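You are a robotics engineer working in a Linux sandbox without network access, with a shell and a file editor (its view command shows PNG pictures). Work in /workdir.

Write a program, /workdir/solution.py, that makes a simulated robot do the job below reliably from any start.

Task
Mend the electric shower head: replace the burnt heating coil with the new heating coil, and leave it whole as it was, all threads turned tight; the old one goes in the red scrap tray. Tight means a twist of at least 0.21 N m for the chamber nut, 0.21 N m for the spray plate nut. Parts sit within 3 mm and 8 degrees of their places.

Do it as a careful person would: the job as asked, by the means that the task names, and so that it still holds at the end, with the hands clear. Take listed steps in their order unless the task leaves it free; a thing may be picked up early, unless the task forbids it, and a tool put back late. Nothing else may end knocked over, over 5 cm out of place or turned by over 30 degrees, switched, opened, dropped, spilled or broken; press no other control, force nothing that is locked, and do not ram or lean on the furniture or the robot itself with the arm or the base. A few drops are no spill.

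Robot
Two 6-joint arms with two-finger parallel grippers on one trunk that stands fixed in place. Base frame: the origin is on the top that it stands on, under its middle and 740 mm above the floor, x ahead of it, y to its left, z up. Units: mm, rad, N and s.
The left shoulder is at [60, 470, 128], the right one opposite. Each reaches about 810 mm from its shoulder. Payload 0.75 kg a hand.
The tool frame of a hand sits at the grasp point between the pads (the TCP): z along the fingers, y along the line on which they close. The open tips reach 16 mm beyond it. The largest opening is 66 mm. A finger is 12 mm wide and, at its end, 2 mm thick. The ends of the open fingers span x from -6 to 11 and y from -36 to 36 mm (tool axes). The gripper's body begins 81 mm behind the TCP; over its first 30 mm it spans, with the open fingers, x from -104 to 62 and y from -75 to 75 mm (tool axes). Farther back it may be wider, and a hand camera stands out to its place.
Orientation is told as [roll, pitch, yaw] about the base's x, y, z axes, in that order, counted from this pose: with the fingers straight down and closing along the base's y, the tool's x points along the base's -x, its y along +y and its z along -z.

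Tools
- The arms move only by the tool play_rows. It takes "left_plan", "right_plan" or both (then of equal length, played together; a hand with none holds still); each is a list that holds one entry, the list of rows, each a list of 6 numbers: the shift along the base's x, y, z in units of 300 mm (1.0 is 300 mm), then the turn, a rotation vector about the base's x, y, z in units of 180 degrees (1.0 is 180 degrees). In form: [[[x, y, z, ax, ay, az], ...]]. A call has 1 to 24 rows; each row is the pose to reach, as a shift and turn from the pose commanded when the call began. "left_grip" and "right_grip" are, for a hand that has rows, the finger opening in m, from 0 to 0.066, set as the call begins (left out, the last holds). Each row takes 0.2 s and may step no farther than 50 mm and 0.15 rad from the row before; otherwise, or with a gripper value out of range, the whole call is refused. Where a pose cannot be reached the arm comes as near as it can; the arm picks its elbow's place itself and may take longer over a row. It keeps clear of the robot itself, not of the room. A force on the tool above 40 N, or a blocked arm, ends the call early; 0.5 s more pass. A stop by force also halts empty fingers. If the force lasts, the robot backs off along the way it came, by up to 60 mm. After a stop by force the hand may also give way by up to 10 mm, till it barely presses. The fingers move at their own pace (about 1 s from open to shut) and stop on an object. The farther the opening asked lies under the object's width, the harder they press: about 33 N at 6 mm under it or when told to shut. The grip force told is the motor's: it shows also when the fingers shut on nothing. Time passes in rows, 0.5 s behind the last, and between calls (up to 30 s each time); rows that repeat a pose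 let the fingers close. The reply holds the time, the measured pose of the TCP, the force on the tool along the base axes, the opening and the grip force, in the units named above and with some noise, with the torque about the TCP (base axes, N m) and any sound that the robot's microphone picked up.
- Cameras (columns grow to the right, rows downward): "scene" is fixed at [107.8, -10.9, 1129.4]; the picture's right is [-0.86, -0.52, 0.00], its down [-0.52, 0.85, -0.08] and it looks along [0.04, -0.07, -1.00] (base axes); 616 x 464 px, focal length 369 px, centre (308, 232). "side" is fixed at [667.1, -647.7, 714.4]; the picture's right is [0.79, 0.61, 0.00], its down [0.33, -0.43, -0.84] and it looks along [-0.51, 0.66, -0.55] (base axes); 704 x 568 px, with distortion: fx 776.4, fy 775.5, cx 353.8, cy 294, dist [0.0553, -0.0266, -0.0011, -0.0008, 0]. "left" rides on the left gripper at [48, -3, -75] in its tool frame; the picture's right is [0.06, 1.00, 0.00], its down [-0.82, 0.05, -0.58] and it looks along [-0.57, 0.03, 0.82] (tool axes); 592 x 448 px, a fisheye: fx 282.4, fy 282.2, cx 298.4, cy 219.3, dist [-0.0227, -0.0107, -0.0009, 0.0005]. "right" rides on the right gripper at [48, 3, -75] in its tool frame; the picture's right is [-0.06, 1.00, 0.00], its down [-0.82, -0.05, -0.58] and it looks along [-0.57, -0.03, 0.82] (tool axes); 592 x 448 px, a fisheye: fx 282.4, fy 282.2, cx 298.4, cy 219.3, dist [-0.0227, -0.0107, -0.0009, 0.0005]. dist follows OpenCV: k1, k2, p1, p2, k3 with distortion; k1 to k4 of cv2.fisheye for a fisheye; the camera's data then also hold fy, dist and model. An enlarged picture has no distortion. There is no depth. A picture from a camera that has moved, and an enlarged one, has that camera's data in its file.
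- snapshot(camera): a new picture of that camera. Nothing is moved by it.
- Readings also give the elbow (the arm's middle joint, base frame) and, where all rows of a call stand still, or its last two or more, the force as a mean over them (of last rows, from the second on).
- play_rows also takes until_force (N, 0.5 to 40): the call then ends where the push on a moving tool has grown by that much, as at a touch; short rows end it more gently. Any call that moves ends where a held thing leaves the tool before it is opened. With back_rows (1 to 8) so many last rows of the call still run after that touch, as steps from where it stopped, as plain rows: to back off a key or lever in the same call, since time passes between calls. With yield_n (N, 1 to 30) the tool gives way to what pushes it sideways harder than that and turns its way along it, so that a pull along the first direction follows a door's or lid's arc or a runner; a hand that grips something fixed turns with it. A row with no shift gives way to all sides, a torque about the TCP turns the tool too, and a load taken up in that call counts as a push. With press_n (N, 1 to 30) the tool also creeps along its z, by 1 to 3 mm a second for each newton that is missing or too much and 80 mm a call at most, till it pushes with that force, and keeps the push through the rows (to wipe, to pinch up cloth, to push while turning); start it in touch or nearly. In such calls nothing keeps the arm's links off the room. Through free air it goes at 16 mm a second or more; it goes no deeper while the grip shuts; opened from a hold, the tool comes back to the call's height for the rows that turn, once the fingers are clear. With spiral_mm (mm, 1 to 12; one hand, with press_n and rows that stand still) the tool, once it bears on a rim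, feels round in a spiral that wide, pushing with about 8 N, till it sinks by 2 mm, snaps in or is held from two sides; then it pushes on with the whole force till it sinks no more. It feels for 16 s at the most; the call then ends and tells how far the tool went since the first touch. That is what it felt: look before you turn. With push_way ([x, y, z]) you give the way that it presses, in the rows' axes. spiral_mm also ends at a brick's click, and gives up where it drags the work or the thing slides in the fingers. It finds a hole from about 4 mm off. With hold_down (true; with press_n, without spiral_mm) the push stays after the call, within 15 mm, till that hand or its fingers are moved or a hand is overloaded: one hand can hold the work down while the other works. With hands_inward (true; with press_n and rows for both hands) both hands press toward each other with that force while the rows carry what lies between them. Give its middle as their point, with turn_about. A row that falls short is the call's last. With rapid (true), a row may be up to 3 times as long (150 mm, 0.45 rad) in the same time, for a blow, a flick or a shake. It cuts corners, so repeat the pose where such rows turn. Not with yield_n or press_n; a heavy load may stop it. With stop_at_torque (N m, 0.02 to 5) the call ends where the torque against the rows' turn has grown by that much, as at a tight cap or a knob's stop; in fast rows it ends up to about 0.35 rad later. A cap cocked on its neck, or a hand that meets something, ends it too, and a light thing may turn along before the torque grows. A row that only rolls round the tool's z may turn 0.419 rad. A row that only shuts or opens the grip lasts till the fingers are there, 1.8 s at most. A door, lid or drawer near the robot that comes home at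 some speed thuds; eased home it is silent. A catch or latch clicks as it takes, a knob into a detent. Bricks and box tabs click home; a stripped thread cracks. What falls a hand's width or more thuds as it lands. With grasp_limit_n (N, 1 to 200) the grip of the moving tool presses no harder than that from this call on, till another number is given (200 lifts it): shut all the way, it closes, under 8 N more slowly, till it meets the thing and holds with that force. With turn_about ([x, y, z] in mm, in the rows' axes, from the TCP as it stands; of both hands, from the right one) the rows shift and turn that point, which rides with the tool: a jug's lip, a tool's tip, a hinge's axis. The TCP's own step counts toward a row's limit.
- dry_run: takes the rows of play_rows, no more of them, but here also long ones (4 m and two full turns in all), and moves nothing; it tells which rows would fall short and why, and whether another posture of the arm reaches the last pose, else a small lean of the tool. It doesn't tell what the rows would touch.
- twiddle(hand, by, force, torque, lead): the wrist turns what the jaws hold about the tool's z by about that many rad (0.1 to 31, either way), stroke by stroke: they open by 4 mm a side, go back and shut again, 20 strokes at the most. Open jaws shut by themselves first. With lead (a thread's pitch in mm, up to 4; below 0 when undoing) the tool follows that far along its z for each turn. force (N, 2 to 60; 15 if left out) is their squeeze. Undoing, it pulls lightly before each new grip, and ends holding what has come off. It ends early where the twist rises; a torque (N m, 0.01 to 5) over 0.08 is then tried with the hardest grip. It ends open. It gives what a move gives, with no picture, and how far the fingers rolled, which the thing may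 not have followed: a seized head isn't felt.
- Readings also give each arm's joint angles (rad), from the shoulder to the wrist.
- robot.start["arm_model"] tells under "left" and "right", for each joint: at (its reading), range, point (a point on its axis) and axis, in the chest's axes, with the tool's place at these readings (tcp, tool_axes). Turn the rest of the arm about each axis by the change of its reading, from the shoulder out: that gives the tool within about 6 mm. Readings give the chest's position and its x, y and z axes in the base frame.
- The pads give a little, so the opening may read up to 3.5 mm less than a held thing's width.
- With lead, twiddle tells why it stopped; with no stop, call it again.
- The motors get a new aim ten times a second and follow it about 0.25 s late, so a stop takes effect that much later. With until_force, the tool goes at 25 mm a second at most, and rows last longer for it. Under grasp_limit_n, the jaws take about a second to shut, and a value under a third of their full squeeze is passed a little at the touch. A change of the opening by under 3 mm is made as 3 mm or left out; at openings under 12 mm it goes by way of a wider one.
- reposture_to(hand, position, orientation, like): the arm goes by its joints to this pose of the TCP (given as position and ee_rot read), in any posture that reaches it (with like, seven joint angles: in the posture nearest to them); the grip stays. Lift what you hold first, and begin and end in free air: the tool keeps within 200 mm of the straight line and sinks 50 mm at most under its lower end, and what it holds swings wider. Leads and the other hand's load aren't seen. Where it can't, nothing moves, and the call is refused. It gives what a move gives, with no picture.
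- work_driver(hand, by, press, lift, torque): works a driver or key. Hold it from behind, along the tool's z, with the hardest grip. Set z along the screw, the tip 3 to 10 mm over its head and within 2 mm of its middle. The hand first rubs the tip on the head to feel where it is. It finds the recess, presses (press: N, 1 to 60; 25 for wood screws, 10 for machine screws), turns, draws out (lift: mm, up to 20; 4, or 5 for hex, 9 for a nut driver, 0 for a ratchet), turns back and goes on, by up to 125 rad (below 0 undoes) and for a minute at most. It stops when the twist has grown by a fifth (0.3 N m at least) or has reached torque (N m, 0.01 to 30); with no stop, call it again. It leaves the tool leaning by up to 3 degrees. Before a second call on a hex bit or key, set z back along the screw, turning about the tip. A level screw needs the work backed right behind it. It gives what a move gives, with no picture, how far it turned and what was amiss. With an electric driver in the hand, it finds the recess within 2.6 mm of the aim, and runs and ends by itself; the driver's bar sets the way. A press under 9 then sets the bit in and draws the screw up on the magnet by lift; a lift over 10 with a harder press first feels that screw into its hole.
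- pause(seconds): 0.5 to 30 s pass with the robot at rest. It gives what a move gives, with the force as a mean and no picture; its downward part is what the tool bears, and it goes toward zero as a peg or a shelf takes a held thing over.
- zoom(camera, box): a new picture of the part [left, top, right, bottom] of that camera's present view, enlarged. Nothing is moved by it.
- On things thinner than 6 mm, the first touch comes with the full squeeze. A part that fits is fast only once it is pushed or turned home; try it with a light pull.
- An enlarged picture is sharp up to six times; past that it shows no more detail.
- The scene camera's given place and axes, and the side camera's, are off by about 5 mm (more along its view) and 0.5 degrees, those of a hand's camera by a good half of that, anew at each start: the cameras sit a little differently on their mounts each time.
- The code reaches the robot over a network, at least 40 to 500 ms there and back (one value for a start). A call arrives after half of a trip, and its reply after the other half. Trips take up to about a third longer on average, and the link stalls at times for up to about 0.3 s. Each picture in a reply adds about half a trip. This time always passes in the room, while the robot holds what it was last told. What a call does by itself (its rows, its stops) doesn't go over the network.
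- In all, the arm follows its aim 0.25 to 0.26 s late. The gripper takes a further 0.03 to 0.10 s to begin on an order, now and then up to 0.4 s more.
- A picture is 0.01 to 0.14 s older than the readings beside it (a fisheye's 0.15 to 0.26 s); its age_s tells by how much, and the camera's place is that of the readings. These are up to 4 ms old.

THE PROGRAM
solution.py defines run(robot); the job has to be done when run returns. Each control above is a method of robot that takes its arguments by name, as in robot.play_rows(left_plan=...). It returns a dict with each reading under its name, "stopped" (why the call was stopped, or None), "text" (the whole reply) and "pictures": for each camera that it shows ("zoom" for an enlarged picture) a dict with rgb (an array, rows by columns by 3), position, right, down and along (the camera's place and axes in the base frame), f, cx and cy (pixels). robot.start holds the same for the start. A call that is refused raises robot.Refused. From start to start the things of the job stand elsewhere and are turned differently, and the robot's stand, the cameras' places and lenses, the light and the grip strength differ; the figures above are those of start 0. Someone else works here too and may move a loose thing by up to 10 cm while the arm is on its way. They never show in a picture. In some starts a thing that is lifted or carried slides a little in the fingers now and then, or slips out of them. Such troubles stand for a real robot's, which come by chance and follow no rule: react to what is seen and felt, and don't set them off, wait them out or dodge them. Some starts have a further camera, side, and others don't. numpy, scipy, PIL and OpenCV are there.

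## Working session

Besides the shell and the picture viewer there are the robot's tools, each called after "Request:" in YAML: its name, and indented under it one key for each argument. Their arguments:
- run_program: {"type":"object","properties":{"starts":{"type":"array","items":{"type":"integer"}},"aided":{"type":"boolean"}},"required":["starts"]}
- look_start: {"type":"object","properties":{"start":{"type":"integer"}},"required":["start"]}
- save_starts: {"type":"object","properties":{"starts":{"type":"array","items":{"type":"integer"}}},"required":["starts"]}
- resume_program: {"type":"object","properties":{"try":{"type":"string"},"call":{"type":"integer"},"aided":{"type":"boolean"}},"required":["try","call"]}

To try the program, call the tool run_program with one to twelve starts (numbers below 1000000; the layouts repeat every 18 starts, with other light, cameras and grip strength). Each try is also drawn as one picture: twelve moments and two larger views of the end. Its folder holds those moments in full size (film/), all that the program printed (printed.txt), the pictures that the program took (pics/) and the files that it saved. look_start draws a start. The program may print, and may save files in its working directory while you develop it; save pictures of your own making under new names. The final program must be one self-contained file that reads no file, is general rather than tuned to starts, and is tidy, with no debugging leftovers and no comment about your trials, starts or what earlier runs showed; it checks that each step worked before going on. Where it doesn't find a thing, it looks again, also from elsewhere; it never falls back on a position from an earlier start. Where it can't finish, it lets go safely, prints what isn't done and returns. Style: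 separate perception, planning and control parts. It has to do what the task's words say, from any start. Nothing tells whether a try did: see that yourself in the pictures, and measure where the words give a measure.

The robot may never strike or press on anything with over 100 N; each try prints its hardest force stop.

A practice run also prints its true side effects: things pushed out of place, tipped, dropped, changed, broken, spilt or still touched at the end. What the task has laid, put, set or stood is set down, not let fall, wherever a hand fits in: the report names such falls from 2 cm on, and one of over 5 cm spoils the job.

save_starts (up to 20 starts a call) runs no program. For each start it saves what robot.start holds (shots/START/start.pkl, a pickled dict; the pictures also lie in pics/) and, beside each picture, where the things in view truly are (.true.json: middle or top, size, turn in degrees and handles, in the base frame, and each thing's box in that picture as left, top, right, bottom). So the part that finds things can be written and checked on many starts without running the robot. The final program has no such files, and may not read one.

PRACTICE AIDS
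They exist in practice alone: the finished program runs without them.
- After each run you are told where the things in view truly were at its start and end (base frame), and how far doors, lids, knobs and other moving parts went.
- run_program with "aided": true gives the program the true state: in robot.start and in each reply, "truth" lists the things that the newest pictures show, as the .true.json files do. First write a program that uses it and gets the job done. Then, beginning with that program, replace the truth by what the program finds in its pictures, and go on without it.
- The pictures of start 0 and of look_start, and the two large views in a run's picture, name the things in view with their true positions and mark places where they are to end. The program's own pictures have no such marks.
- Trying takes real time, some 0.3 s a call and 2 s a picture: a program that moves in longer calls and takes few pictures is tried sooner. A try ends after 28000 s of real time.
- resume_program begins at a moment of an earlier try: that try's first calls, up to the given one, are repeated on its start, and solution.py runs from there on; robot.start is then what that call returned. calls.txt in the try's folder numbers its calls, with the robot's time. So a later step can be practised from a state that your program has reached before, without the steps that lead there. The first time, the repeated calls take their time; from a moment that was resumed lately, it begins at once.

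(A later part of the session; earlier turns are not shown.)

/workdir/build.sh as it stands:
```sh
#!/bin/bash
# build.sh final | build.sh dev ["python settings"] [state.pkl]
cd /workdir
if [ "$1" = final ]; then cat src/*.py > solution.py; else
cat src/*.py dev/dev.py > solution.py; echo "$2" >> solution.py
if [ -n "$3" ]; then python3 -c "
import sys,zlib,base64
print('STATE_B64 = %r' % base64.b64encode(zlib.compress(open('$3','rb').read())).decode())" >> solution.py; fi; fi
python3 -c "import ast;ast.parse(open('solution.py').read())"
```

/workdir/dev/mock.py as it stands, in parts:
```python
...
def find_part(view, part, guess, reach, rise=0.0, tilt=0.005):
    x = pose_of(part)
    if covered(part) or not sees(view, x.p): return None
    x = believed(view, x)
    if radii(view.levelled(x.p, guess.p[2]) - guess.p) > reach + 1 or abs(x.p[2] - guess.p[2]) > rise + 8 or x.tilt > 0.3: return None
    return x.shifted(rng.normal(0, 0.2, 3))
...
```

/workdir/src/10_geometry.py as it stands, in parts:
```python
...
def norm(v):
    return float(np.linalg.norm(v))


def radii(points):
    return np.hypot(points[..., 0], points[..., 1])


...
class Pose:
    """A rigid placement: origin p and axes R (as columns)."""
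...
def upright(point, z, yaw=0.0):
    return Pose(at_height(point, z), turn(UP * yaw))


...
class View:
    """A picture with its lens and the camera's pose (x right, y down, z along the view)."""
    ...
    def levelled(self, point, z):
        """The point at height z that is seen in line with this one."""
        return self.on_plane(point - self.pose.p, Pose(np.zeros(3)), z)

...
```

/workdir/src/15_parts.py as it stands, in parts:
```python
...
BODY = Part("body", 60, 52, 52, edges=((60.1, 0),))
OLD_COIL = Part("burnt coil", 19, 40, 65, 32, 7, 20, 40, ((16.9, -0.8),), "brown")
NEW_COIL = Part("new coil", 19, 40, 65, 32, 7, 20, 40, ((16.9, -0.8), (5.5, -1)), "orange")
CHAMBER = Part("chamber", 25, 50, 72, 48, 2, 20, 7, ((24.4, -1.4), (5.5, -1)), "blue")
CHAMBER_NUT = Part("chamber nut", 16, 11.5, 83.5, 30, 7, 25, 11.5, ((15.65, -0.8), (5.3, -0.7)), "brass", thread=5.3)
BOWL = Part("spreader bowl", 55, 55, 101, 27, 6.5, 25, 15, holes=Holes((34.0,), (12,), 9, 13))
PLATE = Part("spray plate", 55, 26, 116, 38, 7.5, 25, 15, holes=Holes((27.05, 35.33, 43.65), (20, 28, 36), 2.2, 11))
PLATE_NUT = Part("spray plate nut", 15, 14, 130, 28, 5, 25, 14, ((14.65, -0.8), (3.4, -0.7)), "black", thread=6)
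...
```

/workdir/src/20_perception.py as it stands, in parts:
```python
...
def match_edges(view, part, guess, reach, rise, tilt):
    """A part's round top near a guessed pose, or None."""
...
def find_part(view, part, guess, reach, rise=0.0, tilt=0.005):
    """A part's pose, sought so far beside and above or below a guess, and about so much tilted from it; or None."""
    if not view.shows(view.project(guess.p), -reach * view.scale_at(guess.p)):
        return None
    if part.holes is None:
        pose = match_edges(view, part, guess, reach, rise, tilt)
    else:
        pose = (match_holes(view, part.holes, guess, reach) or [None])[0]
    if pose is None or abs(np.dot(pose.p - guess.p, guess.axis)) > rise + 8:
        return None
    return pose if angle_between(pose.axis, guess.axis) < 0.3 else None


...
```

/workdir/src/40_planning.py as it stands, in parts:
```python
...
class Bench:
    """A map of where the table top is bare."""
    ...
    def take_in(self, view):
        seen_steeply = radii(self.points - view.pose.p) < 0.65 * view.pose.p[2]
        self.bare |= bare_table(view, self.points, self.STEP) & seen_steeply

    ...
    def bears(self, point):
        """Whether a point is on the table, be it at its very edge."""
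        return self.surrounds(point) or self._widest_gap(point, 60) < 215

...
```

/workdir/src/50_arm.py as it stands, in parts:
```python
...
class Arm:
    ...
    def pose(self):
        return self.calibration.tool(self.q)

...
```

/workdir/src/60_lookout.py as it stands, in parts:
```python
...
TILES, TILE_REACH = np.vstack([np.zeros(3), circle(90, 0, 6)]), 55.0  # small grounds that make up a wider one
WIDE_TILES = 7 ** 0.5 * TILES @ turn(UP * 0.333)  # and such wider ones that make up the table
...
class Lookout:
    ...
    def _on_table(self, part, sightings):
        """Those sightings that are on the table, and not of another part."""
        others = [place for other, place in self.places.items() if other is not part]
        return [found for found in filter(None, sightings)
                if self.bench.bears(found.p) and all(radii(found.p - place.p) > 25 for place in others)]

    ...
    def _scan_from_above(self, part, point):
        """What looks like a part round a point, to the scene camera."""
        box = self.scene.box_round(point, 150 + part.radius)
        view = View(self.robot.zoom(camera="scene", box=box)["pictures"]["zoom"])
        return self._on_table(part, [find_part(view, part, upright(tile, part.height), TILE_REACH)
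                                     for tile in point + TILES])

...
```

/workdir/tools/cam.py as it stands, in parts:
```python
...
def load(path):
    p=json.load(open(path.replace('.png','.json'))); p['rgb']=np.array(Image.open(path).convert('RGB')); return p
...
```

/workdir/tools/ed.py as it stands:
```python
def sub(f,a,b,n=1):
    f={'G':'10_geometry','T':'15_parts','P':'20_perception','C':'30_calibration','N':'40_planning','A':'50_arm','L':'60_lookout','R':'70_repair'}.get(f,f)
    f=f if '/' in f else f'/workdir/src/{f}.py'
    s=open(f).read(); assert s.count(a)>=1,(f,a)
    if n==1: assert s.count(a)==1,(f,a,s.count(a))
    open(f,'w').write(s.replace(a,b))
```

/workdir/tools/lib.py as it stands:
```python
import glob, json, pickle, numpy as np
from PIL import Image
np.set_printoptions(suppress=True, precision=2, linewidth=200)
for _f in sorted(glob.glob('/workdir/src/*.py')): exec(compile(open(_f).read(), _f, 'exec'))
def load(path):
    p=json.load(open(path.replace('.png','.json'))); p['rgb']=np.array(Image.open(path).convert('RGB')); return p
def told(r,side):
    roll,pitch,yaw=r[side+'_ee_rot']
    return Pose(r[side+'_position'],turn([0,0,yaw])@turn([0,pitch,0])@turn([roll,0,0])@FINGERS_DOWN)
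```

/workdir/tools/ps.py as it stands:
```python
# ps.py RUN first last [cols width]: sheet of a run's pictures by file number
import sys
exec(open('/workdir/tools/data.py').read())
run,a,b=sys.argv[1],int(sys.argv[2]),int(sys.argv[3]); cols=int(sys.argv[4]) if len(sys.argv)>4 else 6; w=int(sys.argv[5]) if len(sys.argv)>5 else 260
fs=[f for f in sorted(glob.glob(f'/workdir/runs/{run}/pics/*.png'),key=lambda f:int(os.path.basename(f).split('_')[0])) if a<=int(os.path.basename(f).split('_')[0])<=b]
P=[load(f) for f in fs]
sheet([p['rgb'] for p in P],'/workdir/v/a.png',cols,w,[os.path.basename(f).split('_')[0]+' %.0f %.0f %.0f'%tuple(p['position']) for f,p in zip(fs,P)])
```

```bash
cd /workdir; cat > /tmp/d1.py <<'E'
exec(open('/workdir/tools/data.py').read())
def V(n): return View(load(f'/workdir/runs/040_start46/pics/{n}_zoom.png'))
v=V(333)
for xy in ([225,-41],[197.5,-62.4],[242.5,15.5]):
    r=match_edges(v,PLATE_NUT,upright(xy,14),55,0,0.005); print(r and r.p)
E
python3 /tmp/d1.py; cat tools/ed.py; cat tools/mk.sh; sed -n 1,200p dev/mock.py
```

```text
[228.57 -40.51  22.21]
[229.06 -40.68  20.95]
None
def sub(f,a,b,n=1):
    f={'G':'10_geometry','T':'15_parts','P':'20_perception','C':'30_calibration','N':'40_planning','A':'50_arm','L':'60_lookout','R':'70_repair'}.get(f,f)
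    f=f if '/' in f else f'/workdir/src/{f}.py'
    s=open(f).read(); assert s.count(a)>=1,(f,a)
    if n==1: assert s.count(a)==1,(f,a,s.count(a))
    open(f,'w').write(s.replace(a,b))
#!/bin/bash
# mk.sh "start faults" ... : run mocks two at a time
cd /workdir
printf '%s\n' "$@" | OMP_NUM_THREADS=1 xargs -P 2 -I{} sh -c 'python3 dev/mock.py {} > "/tmp/mock_{}.txt" 2>&1'
for a in "$@"; do echo "--- $a"; tail -7 "/tmp/mock_$a.txt" | cut -c1-230 | sed "s/'tips-table': (3, [0-9]*), //"; done
"""mock.py start [fault ...]: a crude kinematic stand-in for the robot, with perception from the true state."""
import sys, os, glob, json, pickle, numpy as np
S = int(sys.argv[1]); FAULTS = sys.argv[2:]
os.makedirs(f'/tmp/mock/{S}', exist_ok=True); os.chdir(f'/tmp/mock/{S}')
for f in glob.glob('state_*'): os.remove(f)
for _f in sorted(glob.glob('/workdir/src/*.py')): exec(compile(open(_f).read(), _f, 'exec'))
rng = np.random.default_rng(S)
START = pickle.load(open(f'/workdir/shots/{S}/start.pkl', 'rb')); TR = {}
for f in glob.glob(f'/workdir/shots/{S}/pics/*.true.json'):
    d = json.load(open(f))
    for t in (d if isinstance(d, list) else d.get('things', d.get('truth', []))): TR[t['name']] = t
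t = TR['shower head body']; b = np.radians(t['yaw'] + 90)
class W:
    head = upright(np.array(t['centre']) - 23 * heading(b), 0, b); home = head
    on = {p: p.top for p in (*COVERS, OLD_COIL)}  # top heights on the stud
    off = {}; held = {}; fast = True; tight = {}
    tray = upright(TR['red scrap tray']['centre'], 0, np.radians(TR['red scrap tray']['yaw'] + 90 * (TR['red scrap tray']['size'][1] > TR['red scrap tray']['size'][0])))
t = TR['new heating coil']; ax = turn(heading(np.radians(t['yaw'])) * np.radians(t['tilt'])) @ UP
W.off[NEW_COIL] = Pose(np.array(t['centre']) + 20 * ax, turn_onto(UP, ax))
def pose_of(part):
    if part is BODY: return W.head * upright([0, 0], 52)
    if part in W.on: return W.head * upright([0, 0], W.on[part])
    if part in W.off: return W.off[part]
    for a in R.arms.values():
        if a.part is part: return a.pose * a.rel
def box(x, y, z, n=(3, 3, 3)): return np.stack(np.meshgrid(*[np.linspace(*r, k) for r, k in zip((x, y, z), n)]), -1).reshape(-1, 3)
HAND = np.vstack([box((-30, 30), (-75, 75), (-111, -81), (3, 9, 2)), box((-112, -61), (-25, 25), (-135, -96)), box((36, 60), (-14, 14), (-87, -63)), box((-40, 40), (-35, 35), (-200, -111), (3, 3, 4))])
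class MArm:
    def __init__(s, side):
        s.side = side; s.k = Kinematics(START['arm_model'][side], np.array(START['chest position'])); s.q = s.k.zero.copy(); s.aim = s.q - Arm.SLACK.mean(0)
        s.width = s.order = 66.0; s.part = None; s.grips = None; s.twist = 0; s.mount = s.k.home.inverse() * View(START['pictures'][side]).pose; s.pose = s.k.forward(s.q); s.pulls = 0
    def points(s):
        _, P, _ = s.k.chain(s.q)
        return s.pose.apply(HAND), np.vstack([np.linspace(P[1], P[2], 8), np.linspace(P[2], P[4], 8)])
class Refused(Exception): pass
GAPS = {}
def note(what, gap):
    if gap < GAPS.get(what, (1e9,))[0]: GAPS[what] = (round(float(gap)), REC.n, REC.task)
def cyl(points, c, r, top): return np.maximum(radii(points - c) - r, points[:, 2] - top).min()
def clearances(a):
    hand, links = a.points(); oh, ol = R.arms['left' if a.side == 'right' else 'right'].points()
    tips = a.pose.apply(box((-6, 6), (-a.width / 2 - 3, a.width / 2 + 3), (-60, 14), (2, 2, 4)))
    if REC.n % 1: return
    note('hand-pole', cyl(hand, np.zeros(3), 22, 1200)); note('hand-table', hand[:, 2].min()); note('tips-table', tips[:, 2].min())
    note('hand-hand', cKDTree(oh).query(np.vstack([hand, tips]))[0].min()); note('hand-links', cKDTree(ol).query(hand)[0].min() - 35)
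    note('hand-head', min(cyl(hand, W.head.p, 60, W.on.get(PLATE, W.on.get(BOWL, 52))), cyl(hand, W.head.p, 15, 130)))
    for p, x in W.off.items():
        note('hand-parked', cyl(hand, x.p, p.radius, x.p[2]))
        if radii(a.pose.p - x.p) > 30: note('tips-parked', cyl(tips, x.p, p.radius, x.p[2]))
        if isinstance(a.part, Part): note('load-parked', max(radii(pose_of(a.part).p - x.p) - p.radius - a.part.radius, pose_of(a.part).p[2] - a.part.height - x.p[2]))
        if a.grips == 'head': note('head-parked', radii(W.head.p - x.p) - 60 - p.radius); note('pipe-parked', radii(W.head.apply([106, 0, 0]) - x.p) - 13 - p.radius)
    if a.grips == 'head':
        for l in (0, 80, 106): note('carried-pole', radii(W.head.apply([l, 0, 0])) - (60 if l == 0 else 13) - 35)
    if radii(a.pose.p - W.head.p) > 75 and a.grips != 'pipe': note('tips-head', cyl(tips, W.head.p, 60, W.on.get(PLATE, W.on.get(BOWL, 52))))
    note('q5', abs(a.q[4]) if a.pose.p[2] < 100 else 9); note('q6 margin*100', 100 * (3.05 - abs(a.q[5])))
class Robot:
    Refused = Refused; start = START
    def __init__(s): s.arms = {x: MArm(x) for x in ('left', 'right')}; s.t = 0; s.n = 0
    def reply(s, **k):
        r = dict(stopped=None, text='', time_s=s.t, pictures={}); s.t += 0.8; s.n += 1
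        for x, a in s.arms.items():
            M = a.pose.R @ FINGERS_DOWN
            r.update({x + '_position': a.pose.p.round(1).tolist(), x + '_ee_rot': np.round([np.arctan2(M[2, 1], M[2, 2]), -np.arcsin(M[2, 0]), np.arctan2(M[1, 0], M[0, 0])], 3).tolist(), x + '_force': [0, 0, 0],
                      x + '_joint angles': np.insert(a.q * a.k.signs, 2, 0).round(3).tolist(), x + '_width': a.width, x + '_ft_torque': (a.twist * a.pose.axis).tolist()})
        return {**r, **k}
    def release(s, a):
        if a.grips == 'head': W.head = upright(W.head.p, 0, W.head.yaw)
        if a.part:
            p, x = a.part, pose_of(a.part); a.part = None
            if radii(x.p - W.head.p) < 5 and x.p[2] - p.mouth < STUD_TIP: W.on[p] = p.top + p.thread + (p is NEW_COIL); say('  (mock) on the stud', p.name, 'falls %.0f' % (x.p[2] - W.on[p]))
            else:
                ax = UP if x.tilt < 0.6 else unit(at_height(x.axis, 0)); mid = x.apply([0, 0, -p.height / 2]); floor = 4 * (radii(mid - W.tray.p) < 50)
                z = floor + (p.height / 2 if ax is UP else p.radius); W.off[p] = Pose(at_height(mid, z) + ax * p.height / 2, turn_onto(UP, ax)); say('  (mock) on the table', p.name, 'falls %.0f tilt %.0f' % (mid[2] - z, np.degrees(x.tilt)))
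        a.grips = None
    def close(s, a):
        if a.grips or a.part: return
        p, a.width = a.pose.p, 0.0
        if norm(p - W.head.apply([96, 0, 36])) < 10: a.grips, a.width = 'pipe', 24
        elif radii(p - W.head.p) < 10 and a.pose.axis[2] > -0.5 and abs(p[2] - 117) < 8: a.grips, a.width = 'stud', 5
        elif radii(p - W.head.p) < 8 and PLATE_NUT not in W.on and abs(p[2] - max([104.5, *W.on.values()]) - 17.5) < 3 and not any(o.grips == 'pipe' for o in s.arms.values()): a.grips, a.width, a.rel = 'head', 5, a.pose.inverse() * W.head
        elif radii(p - W.head.p) < 8 and W.on.get(PLATE_NUT, 0) and not any(o.grips == 'pipe' for o in s.arms.values()): a.grips, a.width, a.rel = 'head', 27, a.pose.inverse() * W.head
        else:
            for part in sorted([*W.on, *W.off], key=lambda part: -pose_of(part).p[2]):
                x = pose_of(part); local = x.inverse().apply(p)
                if radii(local) < 7 and -25 < local[2] < 14:
                    a.width = part.width - 1
                    if part in W.on and (part.thread and W.on[part] <= part.top + part.thread or part in (OLD_COIL, NEW_COIL) and W.fast): a.grips = part; a.z0 = a.k.forward(a.aim).p[2]
                    else: s.pick(a, part)
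                    break
    def pick(s, a, part):
        a.rel = a.pose.inverse() * pose_of(part); a.part, a.grips = part, None; W.on.pop(part, None); W.off.pop(part, None)
    def go(s, a, aim, opts):
        before, q0 = a.pose, a.q; a.aim = aim; a.q = np.clip(a.q, aim + Arm.SLACK[0], aim + Arm.SLACK[1]); a.pose = a.k.forward(a.q); a.twist = 0.05 * np.sign(a.q[5] - q0[5]) if abs(a.q[5] - q0[5]) > 0.003 else a.twist; out = {}
        if a.grips == 'head': W.head = a.pose * a.rel
        if isinstance(a.grips, Part) and a.grips.thread:
            n = a.grips; z = W.on[n] + (a.q[5] - q0[5]) / 2 / np.pi; W.on[n] = min(max(z, n.top), n.top + n.thread)
            if z < n.top - 0.001:
                W.tight[n] = min(W.tight.get(n, 0) + 0.05, 0.5); a.twist = -0.05 - W.tight[n]
                if 'stop_at_torque' in opts: out['stopped'] = 'the torque grew'
            if a.pose.p[2] > n.top + n.thread + n.hold + 6 and W.on[n] >= n.top + n.thread - 0.01: s.pick(a, n); a.rel = a.pose.inverse() * upright(W.head.p, a.pose.p[2] - n.hold)
        if a.grips is OLD_COIL and a.k.forward(aim).p[2] > a.z0 + 12: W.fast = False; out['heard'] = 'pop'
        if abs(a.width - 19) < 1 and NEW_COIL in W.on and not W.fast and a.k.forward(aim).p[2] < 65: W.fast = True; W.on[NEW_COIL] = 65; out['heard'] = 'snap'
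        clearances(a)
        return out
    def play_rows(s, **k):
        out = {}
        for x, a in s.arms.items():
            if x + '_plan' not in k: continue
            rows = k[x + '_plan'][0]; origin = last = a.k.forward(a.aim)
            assert 1 <= len(rows) <= 24; json.dumps(k)
            if x + '_grip' in k:
                a.order = k[x + '_grip'] * 1000
                if a.order < 1: s.close(a)
                else: s.release(a); a.width = a.order
            for i, r in enumerate(rows):
                P = Pose(origin.p + 300 * np.array(r[:3]), turn(np.pi * np.array(r[3:])) @ origin.R); v = turn_vector(P.R @ last.R.T)
                assert norm(P.p - last.p) <= 50 and (norm(v) <= 0.15 or norm(v) <= 0.419 and angle_between(P.axis, last.axis) < 1e-3 and norm(P.p - last.p) < 1), ('row too long', norm(P.p - last.p), norm(v))
                q = a.k.inverse(P, a.aim); last = P
                if not a.k.allows(q, -0.0): say('  (mock) OUT OF REACH', P.p, q); out['text'] = 'out of reach'; break
                if np.abs(q - a.aim).max() > 0.45: say('  (mock) JOINT JUMP', q - a.aim)
                out.update(s.go(a, q, k)); s.t += 0.2
                for f in FAULTS:
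                    kind, _, n = f.partition('@'); n, *xy = n.split(',')
                    if int(n) <= REC.n and i == len(rows) // 2:
                        if kind == 'stop': out['stopped'] = 'force'
                        elif kind == 'slip' and a.part: s.release(a); a.width = 0; out['stopped'] = 'the held thing has left'
                        elif kind == 'fling' and a.part and 'grasp_limit_n' not in k and a.pose.p[2] > 60 and (len(xy) < 3 or xy[2] in a.part.name):
                            p = a.part; s.release(a); a.width = 0; out['stopped'] = 'the held thing has left'; W.on.pop(p, None); W.off[p] = upright(W.head.p + [float(xy[0]), float(xy[1]), 0], p.height)
                        elif kind == 'move' and W.off:
                            p = list(W.off)[rng.integers(len(W.off))]; W.off[p] = W.off[p].shifted(80 * heading(rng.uniform(-3, 3)))
                        elif kind == 'head': W.head = W.head.shifted(70 * heading(rng.uniform(-1, 1)))
                        else: continue
                        FAULTS.remove(f); say('  (mock) FAULT', f)
                if out.get('stopped'): a.aim = a.q; break
        return s.reply(**out)
    def dry_run(s, **k):
        for x, a in s.arms.items():
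            if x + '_plan' not in k: continue
            origin = a.k.forward(a.aim); assert len(k[x + '_plan'][0]) <= 24
            for r in k[x + '_plan'][0]:
                P = Pose(origin.p + 300 * np.array(r[:3]), turn(np.pi * np.array(r[3:])) @ origin.R); H = P.apply(HAND)
                if norm(r[3:]) > 0.9: say('  (mock) LONG TURN', norm(r[3:]))
                if cyl(H, np.zeros(3), 22, 1200) < 0 or cyl(H, a.k.points[1], 85, 150) < 0: return dict(stopped=None, text='would fall short')
        return dict(stopped=None, text='every row is in reach')
    def reposture_to(s, hand, position, orientation, like):
        a = s.arms[hand]; r, p, y = orientation
        s.go(a, a.k.inverse(Pose(position, turn([0, 0, y]) @ turn([0, p, 0]) @ turn([r, 0, 0]) @ FINGERS_DOWN), a.k.angles(like)), {}); s.t += 1
        return s.reply()
    def picture(s, camera):
        p = dict(START['pictures'][camera])
        if camera != 'scene': c = s.arms[camera].pose * s.arms[camera].mount; p.update(position=c.p, right=c.R[:, 0], down=c.R[:, 1], along=c.R[:, 2])
        return p
    def snapshot(s, camera): return dict(stopped=None, text='', pictures={camera: s.picture(camera)})
    def zoom(s, camera, box):
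        p = s.picture(camera); p.setdefault('fy', p['f'])
        assert 0 <= box[0] < box[2] <= p['rgb'].shape[1] and 0 <= box[1] < box[3] <= p['rgb'].shape[0], box
        k = min(6, 512 / max(box[2] - box[0], box[3] - box[1]))
        p.update(f=p['f'] * k, fy=p['fy'] * k, cx=(p['cx'] - box[0]) * k, cy=(p['cy'] - box[1]) * k, rgb=np.zeros((int((box[3] - box[1]) * k), int((box[2] - box[0]) * k), 3), np.uint8))
        return dict(stopped=None, text='', pictures={'zoom': p})
_vi = View.__init__
def _init(s, picture): _vi(s, picture); s.true = s.pose
View.__init__ = _init
def believed(view, x): return view.pose * view.true.inverse() * x
def sees(view, p): return bool(view.shows(view.project(believed(view, Pose(p)).p)))
def covered(part): return part in W.on and any(W.on.get(p) for p in {CHAMBER_NUT: [BOWL], CHAMBER: [BOWL], BOWL: [PLATE]}.get(part, [CHAMBER] * (part in (OLD_COIL, NEW_COIL)))) or part is BODY and BOWL in W.on
def find_part(view, part, guess, reach, rise=0.0, tilt=0.005):
    x = pose_of(part)
    if covered(part) or not sees(view, x.p): return None
    x = believed(view, x)
    if radii(view.levelled(x.p, guess.p[2]) - guess.p) > reach + 1 or abs(x.p[2] - guess.p[2]) > rise + 8 or x.tilt > 0.3: return None
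    return x.shifted(rng.normal(0, 0.2, 3))
def match_holes(view, holes, guess, reach):
    x = find_part(view, PLATE, guess, reach)
    if x: x = pose_of(PLATE); return x, holes.points, view.project(believed(view, x).apply(holes.points))
def find_tip(view, guess): return view.levelled(believed(view, upright(W.head.p, STUD_TIP)).p, STUD_TIP) if PLATE_NUT not in W.on else None
def find_heads(view, *a): return [W.head.p + rng.normal(0, 4, 3) * [1, 1, 0]] * sees(view, W.head.p)
def find_pipe(views, stud): return W.head.yaw if sees(views[0], W.head.apply([100, 0, 30])) else None
def find_tray(view, *a): return W.tray if all(sees(view, p) for p in W.tray.apply(circle(70, 25, 8))) else None
def find_places(view, part, *a): return [at_height(W.off[part].apply([0, 0, -20]), 20)] if part in W.off and sees(view, W.off[part].p) else []
def fit_coil(views, middle): return W.off[NEW_COIL] if NEW_COIL in W.off and radii(W.off[NEW_COIL].apply([0, 0, -20]) - middle) < 30 else None
_bare = bare_table
def bare_table(view, points, step):
    if view.pose.p[2] > 900:
        return _bare(view, points, step) & (radii(points - W.head.p) > 70)
    return (np.abs(points[..., 0] - 115) < 175) & (np.abs(points[..., 1]) < 390) & (radii(points - W.head.p) > 70) & (radii(points - W.tray.p) > 85) & (radii(points - np.array(TR.get('spare coil board', TR['new heating coil'])['centre'])) > 75) & view.shows(view.project(points))
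exec(compile(open('/workdir/dev/dev.py').read(), '/workdir/dev/dev.py', 'exec'))
exec(os.environ.get('SET', ''))
R = Robot(); run(R)
print(S, 'calls', REC.n, 't %.0f' % R.t, 'home miss %.0f' % radii(W.head.p - W.home.p), 'on', len(W.on), 'off', [p.name for p in W.off], 'tight', list(W.tight.values()))
print('   ', {k: v[:2] for k, v in GAPS.items() if v[0] < 15 and k not in ('q5',)})
```

```bash
cd /workdir; grep -v "^ *$" runs/040_start46/trace.txt | grep -v "55.0) {" | grep -v "55.0 4) {" | sed -n 20,90p | cut -c1-200; python3 tools/ps.py 040_start46 343 398 7 228
```

```text
[24 596s] can_reach(L <107.9 240.1 51.9 y102 t0.0> <107.9 240.1 19.9 y102 t0.0>) = True
[25 600s] reach(L <107.9 240.1 51.9 y102 t0.0> <107.9 240.1 19.9 y102 t0.0>) miss [0.2 0.4 0.1]
[27 603s] clasp(L 28 25) L@<108.2 241.2 19.5 y101 t0.0> w29 {body 152 17 0-128 y-99 t0}
[32 618s] let_go(L) L@<227.8 -40.4 20.8 y109 t0.7> w66
[35 628s] STRAYED {nut 225 -41 0-14 y162 t0}
[38 628s] find_part(view spray plate nut <332.4 171.5 14.0 y0 t0.0> 55.0) = <357.5 182.5 12.6 y-0 t0.0> {nut 225 -41 0-14 y162 t0}
[39 628s] find_part(view spray plate nut <152.4 327.3 14.0 y0 t0.0> 55.0) = <194.0 332.1 14.6 y-0 t0.2> {nut 225 -41 0-14 y162 t0}
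[42 628s] find_part(view spray plate nut <242.6 -296.2 14.0 y0 t0.0> 55.0) = <261.0 -325.1 15.5 y0 t0.0> {nut 225 -41 0-14 y162 t0}
[42 628s] let_go(L) L@<298.7 468.5 321.9 y-180 t0.2> w66
[45 646s] find_part(view spray plate nut <261.0 -325.1 15.5 y0 t0.0> 18 4) {nut 225 -41 0-14 y162 t0}
[47 649s] find_part(view spray plate nut <261.0 -325.1 15.5 y0 t0.0> 18 4) {nut 225 -41 0-14 y162 t0}
[49 651s] find_part(view spray plate nut <261.0 -325.1 15.5 y0 t0.0> 18 4) {nut 225 -41 0-14 y162 t0}
[49 651s] let_go(R) R@<259.9 -326.1 82.7 y149 t0.4> w66
[53 663s] find_part(view spray plate nut <257.9 240.1 14.0 y0 t0.0> 55.0 4 0.005) {nut 225 -41 0-14 y162 t0}
[54 663s] find_part(view spray plate nut <347.9 240.1 14.0 y0 t0.0> 55.0 4 0.005) {nut 225 -41 0-14 y162 t0}
[55 663s] find_part(view spray plate nut <302.9 318.0 14.0 y0 t0.0> 55.0 4 0.005) {nut 225 -41 0-14 y162 t0}
[56 663s] find_part(view spray plate nut <212.9 318.0 14.0 y0 t0.0> 55.0 4 0.005) {nut 225 -41 0-14 y162 t0}
[57 663s] find_part(view spray plate nut <167.9 240.1 14.0 y0 t0.0> 55.0 4 0.005) {nut 225 -41 0-14 y162 t0}
[58 663s] find_part(view spray plate nut <212.9 162.2 14.0 y0 t0.0> 55.0 4 0.005) {nut 225 -41 0-14 y162 t0}
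[59 663s] find_part(view spray plate nut <302.9 162.2 14.0 y0 t0.0> 55.0 4 0.005) {nut 225 -41 0-14 y162 t0}
[59 663s] let_go(R) R@<300.1 -469.7 319.7 y-180 t0.0> w66
[61 671s] find_part(view spray plate nut <154.2 382.8 14.0 y0 t0.0> 55.0 4 0.005) {nut 225 -41 0-14 y162 t0}
[62 671s] find_part(view spray plate nut <244.2 382.8 14.0 y0 t0.0> 55.0 4 0.005) {nut 225 -41 0-14 y162 t0}
[63 671s] find_part(view spray plate nut <199.2 460.7 14.0 y0 t0.0> 55.0 4 0.005) {nut 225 -41 0-14 y162 t0}
[64 671s] find_part(view spray plate nut <109.2 460.7 14.0 y0 t0.0> 55.0 4 0.005) {nut 225 -41 0-14 y162 t0}
[65 671s] find_part(view spray plate nut <64.2 382.8 14.0 y0 t0.0> 55.0 4 0.005) {nut 225 -41 0-14 y162 t0}
[66 671s] find_part(view spray plate nut <109.2 304.8 14.0 y0 t0.0> 55.0 4 0.005) {nut 225 -41 0-14 y162 t0}
[67 671s] find_part(view spray plate nut <199.2 304.8 14.0 y0 t0.0> 55.0 4 0.005) {nut 225 -41 0-14 y162 t0}
[67 671s] let_go(R) R@<300.1 -469.7 319.7 y-180 t0.0> w66
[69 680s] find_part(view spray plate nut <-13.5 328.3 14.0 y0 t0.0> 55.0 4 0.005) {nut 225 -41 0-14 y162 t0}
[70 680s] find_part(view spray plate nut <76.5 328.3 14.0 y0 t0.0> 55.0 4 0.005) {nut 225 -41 0-14 y162 t0}
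[71 680s] find_part(view spray plate nut <31.5 406.2 14.0 y0 t0.0> 55.0 4 0.005) {nut 225 -41 0-14 y162 t0}
[72 680s] find_part(view spray plate nut <-58.5 406.2 14.0 y0 t0.0> 55.0 4 0.005) {nut 225 -41 0-14 y162 t0}
[73 680s] find_part(view spray plate nut <-103.5 328.3 14.0 y0 t0.0> 55.0 4 0.005) {nut 225 -41 0-14 y162 t0}
[74 680s] find_part(view spray plate nut <-58.5 250.3 14.0 y0 t0.0> 55.0 4 0.005) = <-79.6 233.7 22.3 y-0 t0.1> {nut 225 -41 0-14 y162 t0}
[75 680s] find_part(view spray plate nut <31.5 250.3 14.0 y0 t0.0> 55.0 4 0.005) {nut 225 -41 0-14 y162 t0}
[75 680s] let_go(R) R@<300.1 -469.7 319.7 y-180 t0.0> w66
[77 687s] find_part(view spray plate nut <-13.5 151.9 14.0 y0 t0.0> 55.0 4 0.005) {nut 225 -41 0-14 y162 t0}
[78 687s] find_part(view spray plate nut <76.5 151.9 14.0 y0 t0.0> 55.0 4 0.005) {nut 225 -41 0-14 y162 t0}
[79 687s] find_part(view spray plate nut <31.5 229.9 14.0 y0 t0.0> 55.0 4 0.005) {nut 225 -41 0-14 y162 t0}
[80 687s] find_part(view spray plate nut <-58.5 229.9 14.0 y0 t0.0> 55.0 4 0.005) {nut 225 -41 0-14 y162 t0}
[81 687s] find_part(view spray plate nut <-103.5 151.9 14.0 y0 t0.0> 55.0 4 0.005) {nut 225 -41 0-14 y162 t0}
[82 687s] find_part(view spray plate nut <-58.5 74.0 14.0 y0 t0.0> 55.0 4 0.005) {nut 225 -41 0-14 y162 t0}
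[83 687s] find_part(view spray plate nut <31.5 74.0 14.0 y0 t0.0> 55.0 4 0.005) = <50.4 29.1 15.6 y0 t0.2> {nut 225 -41 0-14 y162 t0}
[83 687s] let_go(R) R@<300.1 -469.7 319.7 y-180 t0.0> w66
[86 696s] find_part(view spray plate nut <50.4 29.1 15.6 y0 t0.0> 18 4) {nut 225 -41 0-14 y162 t0}
[88 698s] find_part(view spray plate nut <50.4 29.1 15.6 y0 t0.0> 18 4) {nut 225 -41 0-14 y162 t0}
[90 701s] find_part(view spray plate nut <50.4 29.1 15.6 y0 t0.0> 18 4) {nut 225 -41 0-14 y162 t0}
[90 701s] let_go(R) R@<300.1 -469.7 319.7 y-180 t0.0> w66
[93 707s] find_part(view spray plate nut <154.2 97.4 14.0 y0 t0.0> 55.0 4 0.005) {nut 225 -41 0-14 y162 t0}
[94 707s] find_part(view spray plate nut <244.2 97.4 14.0 y0 t0.0> 55.0 4 0.005) {nut 225 -41 0-14 y162 t0}
[95 707s] find_part(view spray plate nut <199.2 175.4 14.0 y0 t0.0> 55.0 4 0.005) {nut 225 -41 0-14 y162 t0}
[96 707s] find_part(view spray plate nut <109.2 175.4 14.0 y0 t0.0> 55.0 4 0.005) {nut 225 -41 0-14 y162 t0}
[97 707s] find_part(view spray plate nut <64.2 97.4 14.0 y0 t0.0> 55.0 4 0.005) {nut 225 -41 0-14 y162 t0}
[98 707s] find_part(view spray plate nut <109.2 19.5 14.0 y0 t0.0> 55.0 4 0.005) {nut 225 -41 0-14 y162 t0}
[99 707s] find_part(view spray plate nut <199.2 19.5 14.0 y0 t0.0> 55.0 4 0.005) {nut 225 -41 0-14 y162 t0}
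[99 707s] >unload(R)
[99 707s] unload
[99 707s] let_go(R) R@<300.1 -469.7 319.7 y-180 t0.0> w66
[99 707s] >unload(L)
[99 707s] unload
[99 707s] let_go(L) L@<164.1 61.4 200.0 y105 t0.4> w66
[101 719s] let_go(L) L@<300.3 470.1 321.5 y-180 t0.2> w66
[104 726s] find_part(view spray plate <152.5 15.5 116.0 y0 t0.0> 25) {plate 201 192 0-26 y-173 t0}
[104 726s] find_part(view spreader bowl <152.5 15.5 101.0 y0 t0.0> 25) {bowl 175 319 0-55 y-161 t0}
[104 726s] find_part(view body <152.5 15.5 52.0 y0 t0.0> 25) = <151.3 16.3 51.8 y0 t0.3> {body 151 17 0-128 y-99 t0}
[105 726s] find_pipe((view) [151.3 16.2 0.0]) = -1.76 {body 151 17 0-128 y-99 t0}
[110 741s] reach(R <132.9 -78.0 36.0 y-101 t120.0> across=1.5 height=2 tries=3) miss [-1.1 0.4 -1.0]
[110 741s] reach_from_side(R <132.9 -78.0 36.0 y-101 t120.0>) q[1.4 0.2 2.6 -0.0 -0.8 -0.0]
[112 744s] clasp(R 26.0) R@<132.7 -77.8 34.9 y-101 t119.7> w26 {body 152 17 0-128 y-99 t0}
[116 752s] find_part(view spray plate <151.3 16.2 116.0 y0 t0.0> 12) {plate 201 192 0-26 y-173 t0}
```

View /workdir/v/a.png

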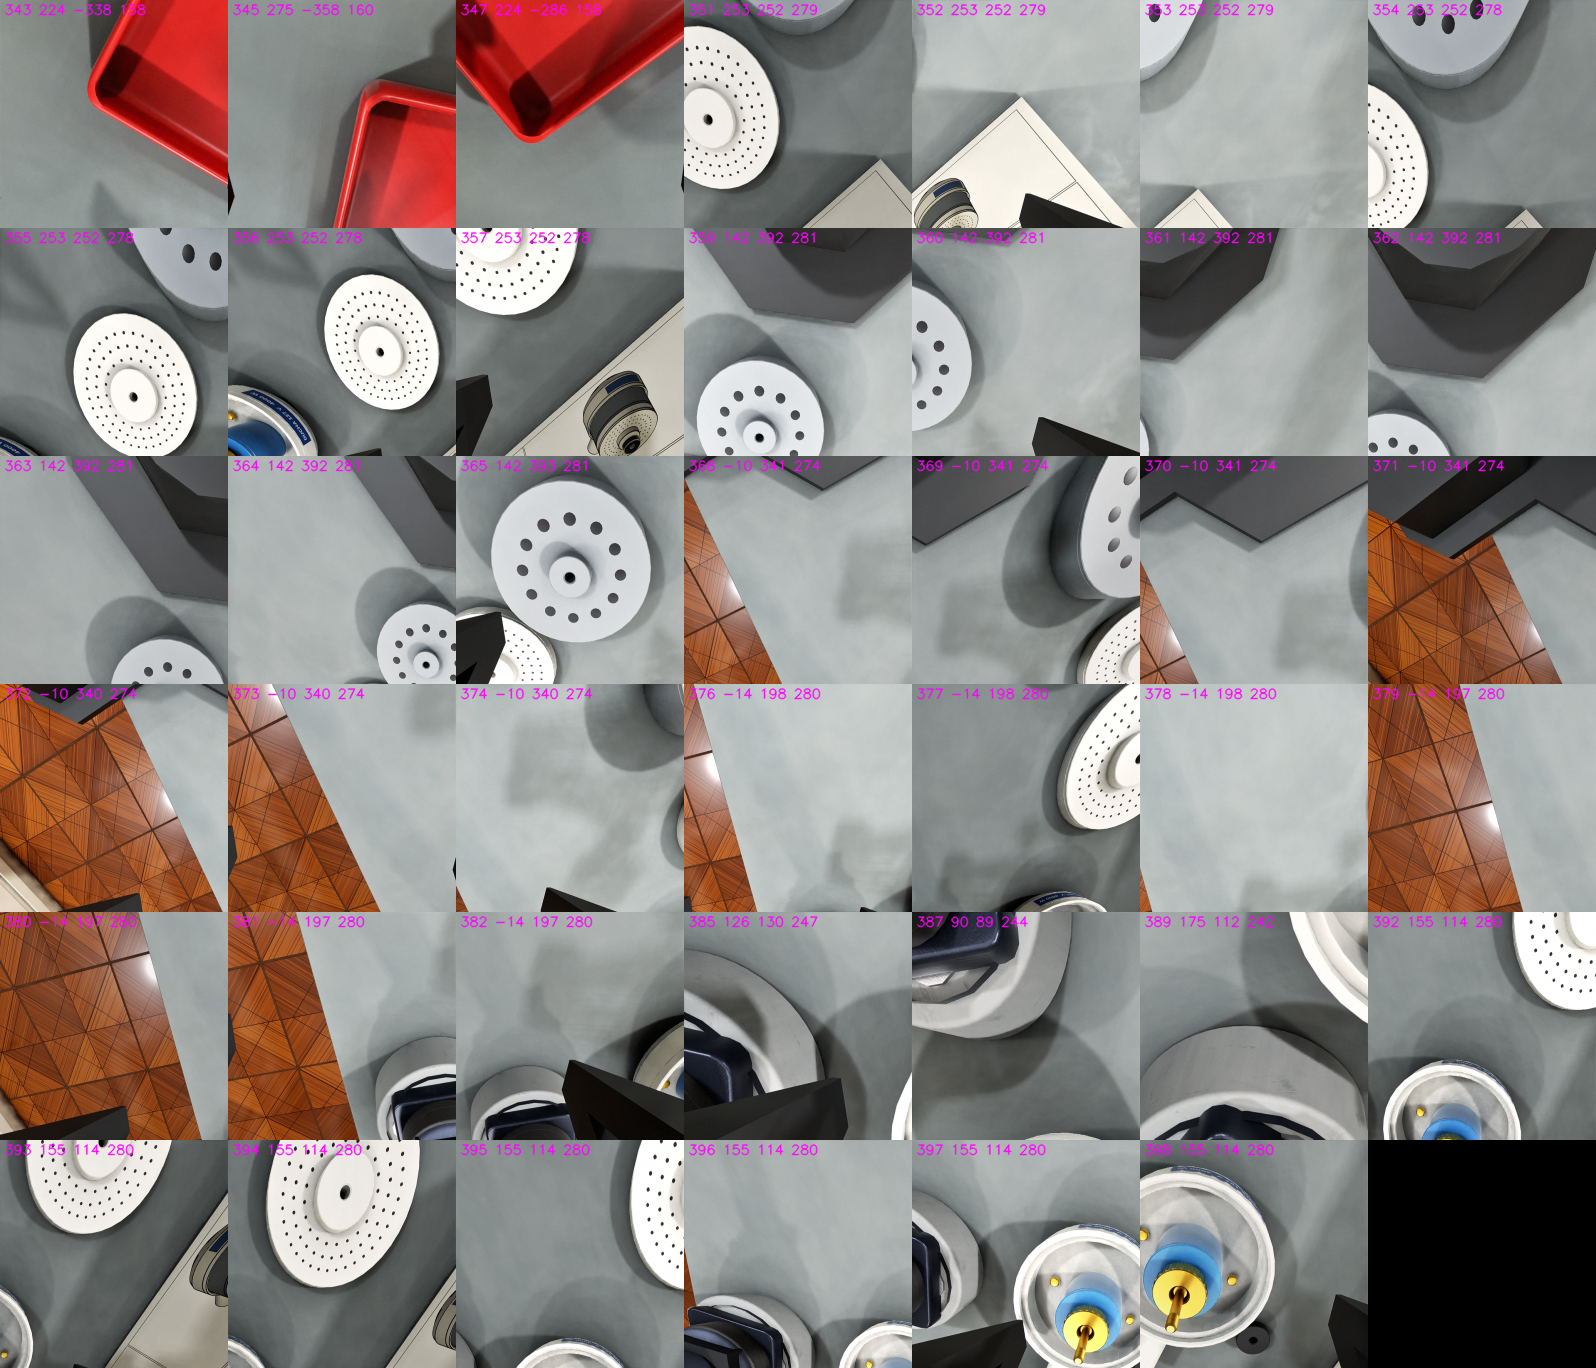

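```bash
cd /workdir; cat > /tmp/e1.py <<'E'
exec(open('/workdir/tools/ed.py').read())
sub('P','''    if pose is None or abs(np.dot(pose.p - guess.p, guess.axis)) > rise + 8:
        return None''','''    depth_doubt = max(8, 0.03 * norm(guess.p - view.pose.p))
    if pose is None or abs(np.dot(pose.p - guess.p, guess.axis)) > rise + depth_doubt:
        return None''')
sub('L','''        return self._on_table(part, [find_part(view, part, upright(tile, part.height), TILE_REACH)
                                     for tile in point + TILES])''','''        sightings = [find_part(view, part, upright(tile, part.height), TILE_REACH) for tile in point + TILES]
        return self._on_table(part, [Pose(view.levelled(found.p, part.height)) for found in sightings if found])''')
E
python3 /tmp/e1.py; cat > /tmp/d2.py <<'E'
exec(open('/workdir/tools/data.py').read())
def V(n): return View(load(f'/workdir/runs/040_start46/pics/{n}_zoom.png'))
b=Bench(); b.take_in(View(load('/workdir/runs/040_start46/pics/309_scene.png')))
head=np.array([152.5,15.5,0])
import time
for part in (PLATE_NUT,PLATE,BOWL,CHAMBER_NUT,CHAMBER,OLD_COIL,NEW_COIL):
    t=time.time()
    for n,pt in zip(range(333,340),head+WIDE_TILES):
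        view=V(n)
        for tile in pt+TILES:
            f=find_part(view,part,upright(tile,part.height),TILE_REACH)
            if f: print(part.name,n,f.p,view.levelled(f.p,part.height),'bears',b.bears(f.p))
    print('  t',time.time()-t)
E
python3 /tmp/d2.py
```

```text
spray plate nut 333 [228.6  -40.54  22.35] [231.38 -41.63  14.  ] bears True
spray plate nut 335 [357.57 182.52  12.47] [356.89 182.4   14.  ] bears False
spray plate nut 336 [194.2  332.28  13.79] [194.14 332.24  14.  ] bears True
spray plate nut 339 [ 261.45 -325.52   14.29] [ 261.55 -325.63   14.  ] bears True
  t 14.286724328994751
spray plate 335 [202.71 193.59  42.32] [207.84 195.08  26.  ] bears True
spray plate 336 [202.72 193.61  42.14] [207.79 195.08  26.  ] bears True
spray plate 336 [202.72 193.61  42.14] [207.79 195.08  26.  ] bears True
  t 8.138914108276367
spreader bowl 336 [177.74 320.52  70.76] [182.45 323.98  55.  ] bears True
spreader bowl 336 [177.81 320.57  70.5 ] [182.44 323.97  55.  ] bears True
  t 1.868225336074829
chamber nut 333 [173.93  13.38  26.64] [178.21  12.17  11.5 ] bears True
chamber nut 337 [-170.58   39.94   11.32] [-170.57   39.95   11.5 ] bears False
  t 11.812208652496338
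chamber 333 [160.79  16.69  48.66] [160.42  16.79  50.  ] bears True
chamber 338 [-150.48 -134.3    46.64] [-150.39 -133.55   50.  ] bears False
  t 10.091947555541992
burnt coil 337 [-90.96  85.4   39.56] [-90.97  85.41  40.  ] bears False
burnt coil 337 [-170.83   40.02   39.  ] [-170.78   40.08   40.  ] bears False
burnt coil 337 [-136.35   10.99   43.54] [-136.39   10.69   40.  ] bears False
  t 9.230061292648315
new coil 333 [171.02  13.49  37.03] [170.18  13.73  40.  ] bears True
new coil 337 [-91.07  85.4   40.2 ] [-91.07  85.4   40.  ] bears False
new coil 337 [-170.81   40.06   40.05] [-170.81   40.06   40.  ] bears False
new coil 337 [-136.34   10.82   43.03] [-136.38   10.57   40.  ] bears False
  t 8.70565152168274
```

```bash
cd /workdir; cat > /tmp/e1.py <<'E'
exec(open('/workdir/tools/ed.py').read())
sub('L','''        """Those sightings that are on the table, and not of another part."""
        others = [place for other, place in self.places.items() if other is not part]
        return [found for found in filter(None, sightings)
                if self.bench.bears(found.p) and all(radii(found.p - place.p) > 25 for place in others)]''','''        """Those sightings that are on the table, and not on another part."""
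        others = [(other, place) for other, place in [(BODY, self.head), *self.places.items()] if other is not part]
        return [found for found in filter(None, sightings) if self.bench.bears(found.p)
                and all(radii(found.p - place.p) > other.radius + 5 for other, place in others)]''')
E
python3 /tmp/e1.py; tools/mk.sh 2 "4 fling@100,68,-54,nut" "8 slip@325" "5 move@200"; cat /tmp/base46.py | cut -c1-200; ./build.sh dev "$(cat /tmp/base46.py /tmp/set46.py)"
```

```text
--- 2
The chamber nut is tight: 0.35 N m.
The spray plate nut is tight: 0.35 N m.
The shower head is mended.
2 calls 656 t 1318 home miss 1 on 6 off ['burnt coil'] tight [0.35, 0.35]
    {'hand-pole': (13, 14), 'hand-hand': (7, 467), 'hand-head': (8, 390)}
--- 4 fling@100,68,-54,nut
While trying to take off the spray plate nut: the spray plate nut has slipped out
While trying to take off the spray plate nut: the spray plate nut isn't to be seen
The chamber nut is tight: 0.35 N m.
The spray plate nut is tight: 0.35 N m.
The shower head is mended.
4 calls 690 t 1414 home miss 1 on 6 off ['burnt coil'] tight [0.35, 0.35]
    {'hand-pole': (13, 78), 'hand-hand': (7, 477), 'hand-head': (8, 402), 'tips-head': (9, 194), 'load-parked': (13, 528)}
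--- 8 slip@325
While trying to put the chamber back: the left hand has missed its grip
The chamber nut is tight: 0.35 N m.
The spray plate nut is tight: 0.35 N m.
The shower head is mended.
8 calls 625 t 1273 home miss 0 on 6 off ['burnt coil'] tight [0.35, 0.35]
    {'hand-pole': (12, 78), 'hand-hand': (8, 435), 'hand-head': (8, 331)}
--- 5 move@200
The chamber nut is tight: 0.35 N m.
The spray plate nut is tight: 0.35 N m.
The shower head is mended.
5 calls 600 t 1193 home miss 0 on 6 off ['burnt coil'] tight [0.35, 0.35]
    {'hand-pole': (5, 381), 'hand-hand': (7, 411), 'hand-head': (8, 335)}

_START={'arm_model': {'left': {'at': [0.00227, -0.0644, 0.00017, 1.55439, -0.00244, 1.66609, 0.00035], 'range': [[-3.05433, 3.05433], [-1.81514, 1.22173], [0.0, 0.0], [0.03491, 3.10669], [-3.05433, 3.
_ERR={'left': [-0.024418667899991826, 0.005867352950682388, -0.006231478262893349, 0.016740022436376564, -0.039646512423020454, -0.00320484032872979, -0.49255539739573895, 0.4720292558751884, -1.04209
for _p in _START['pictures'].values(): _p['rgb']=np.zeros(_p['shape'],np.uint8)
_ri=Repair.__init__
def _init46(self, robot):
    robot.start={**robot.start, **_START}
    _ri(self, robot)
    for a in self.arms: a.calibration.errors=np.array(_ERR[a.side])
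    self.porter=self.worker; self.home=upright([155,30],0,np.radians(26)); self.site=work_site(self.home,self.holder)
    s=self.seen; s.head=upright([151,17],0,np.radians(-99)); s.tray=upright([215,-277],0,np.radians(-86))
    s.places={NEW_COIL:upright([41,-314],49),BOWL:upright([175,319],55),PLATE:upright([201,192],26),PLATE_NUT:upright([103,240],14)}
    self.fast={OLD_COIL}
Repair.__init__=_init46
```

Request:
resume_program:
  try: "033_start46"
  call: 249
  aided: true

```text
start 46: the program ran to its end; ended at 810 s after 132 calls; force stops 0; side effects: none; picture: runs/041_start46/film.png
truly, at the start (base frame, mm): shower head body middle [176.0, 40.0, 64.0], turned -64.0 degrees; spreader bowl middle [155.0, 30.0, 74.0], turned -64.0 degrees; spray plate middle [155.0, 30.0, 103.0], turned -64.0 degrees; new heating coil middle [41.0, -314.0, 29.0], turned 28.0 degrees; spray plate nut middle [155.0, 30.0, 123.0], turned -64.0 degrees; scrap tray top [215.0, -277.0, 4.0], turned -86.0 degrees; red scrap tray middle [215.0, -277.0, 13.0], turned -86.0 degrees; spare coil board middle [41.0, -261.0, 5.0], turned -101.0 degrees; shower head leaflet middle [414.0, 60.0, 133.0], turned -93.0 degrees
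truly, at the end (base frame, mm): shower head body middle [141.0, -4.0, 64.0], turned 165.0 degrees; heating chamber middle [148.0, 18.0, 47.0], turned 163.0 degrees; spreader bowl middle [175.0, 319.0, 28.0], turned -161.0 degrees; spray plate middle [201.0, 192.0, 13.0], turned -173.0 degrees; new heating coil middle [41.0, -314.0, 29.0], turned 28.0 degrees; chamber nut middle [147.0, 18.0, 83.0], turned -99.0 degrees; spray plate nut middle [365.0, -270.0, 7.0], turned 72.0 degrees; scrap tray top [215.0, -277.0, 4.0], turned -86.0 degrees; red scrap tray middle [215.0, -277.0, 13.0], turned -86.0 degrees
While trying to refit: the spray plate nut won't go on the stud
The shower head is mended.
```

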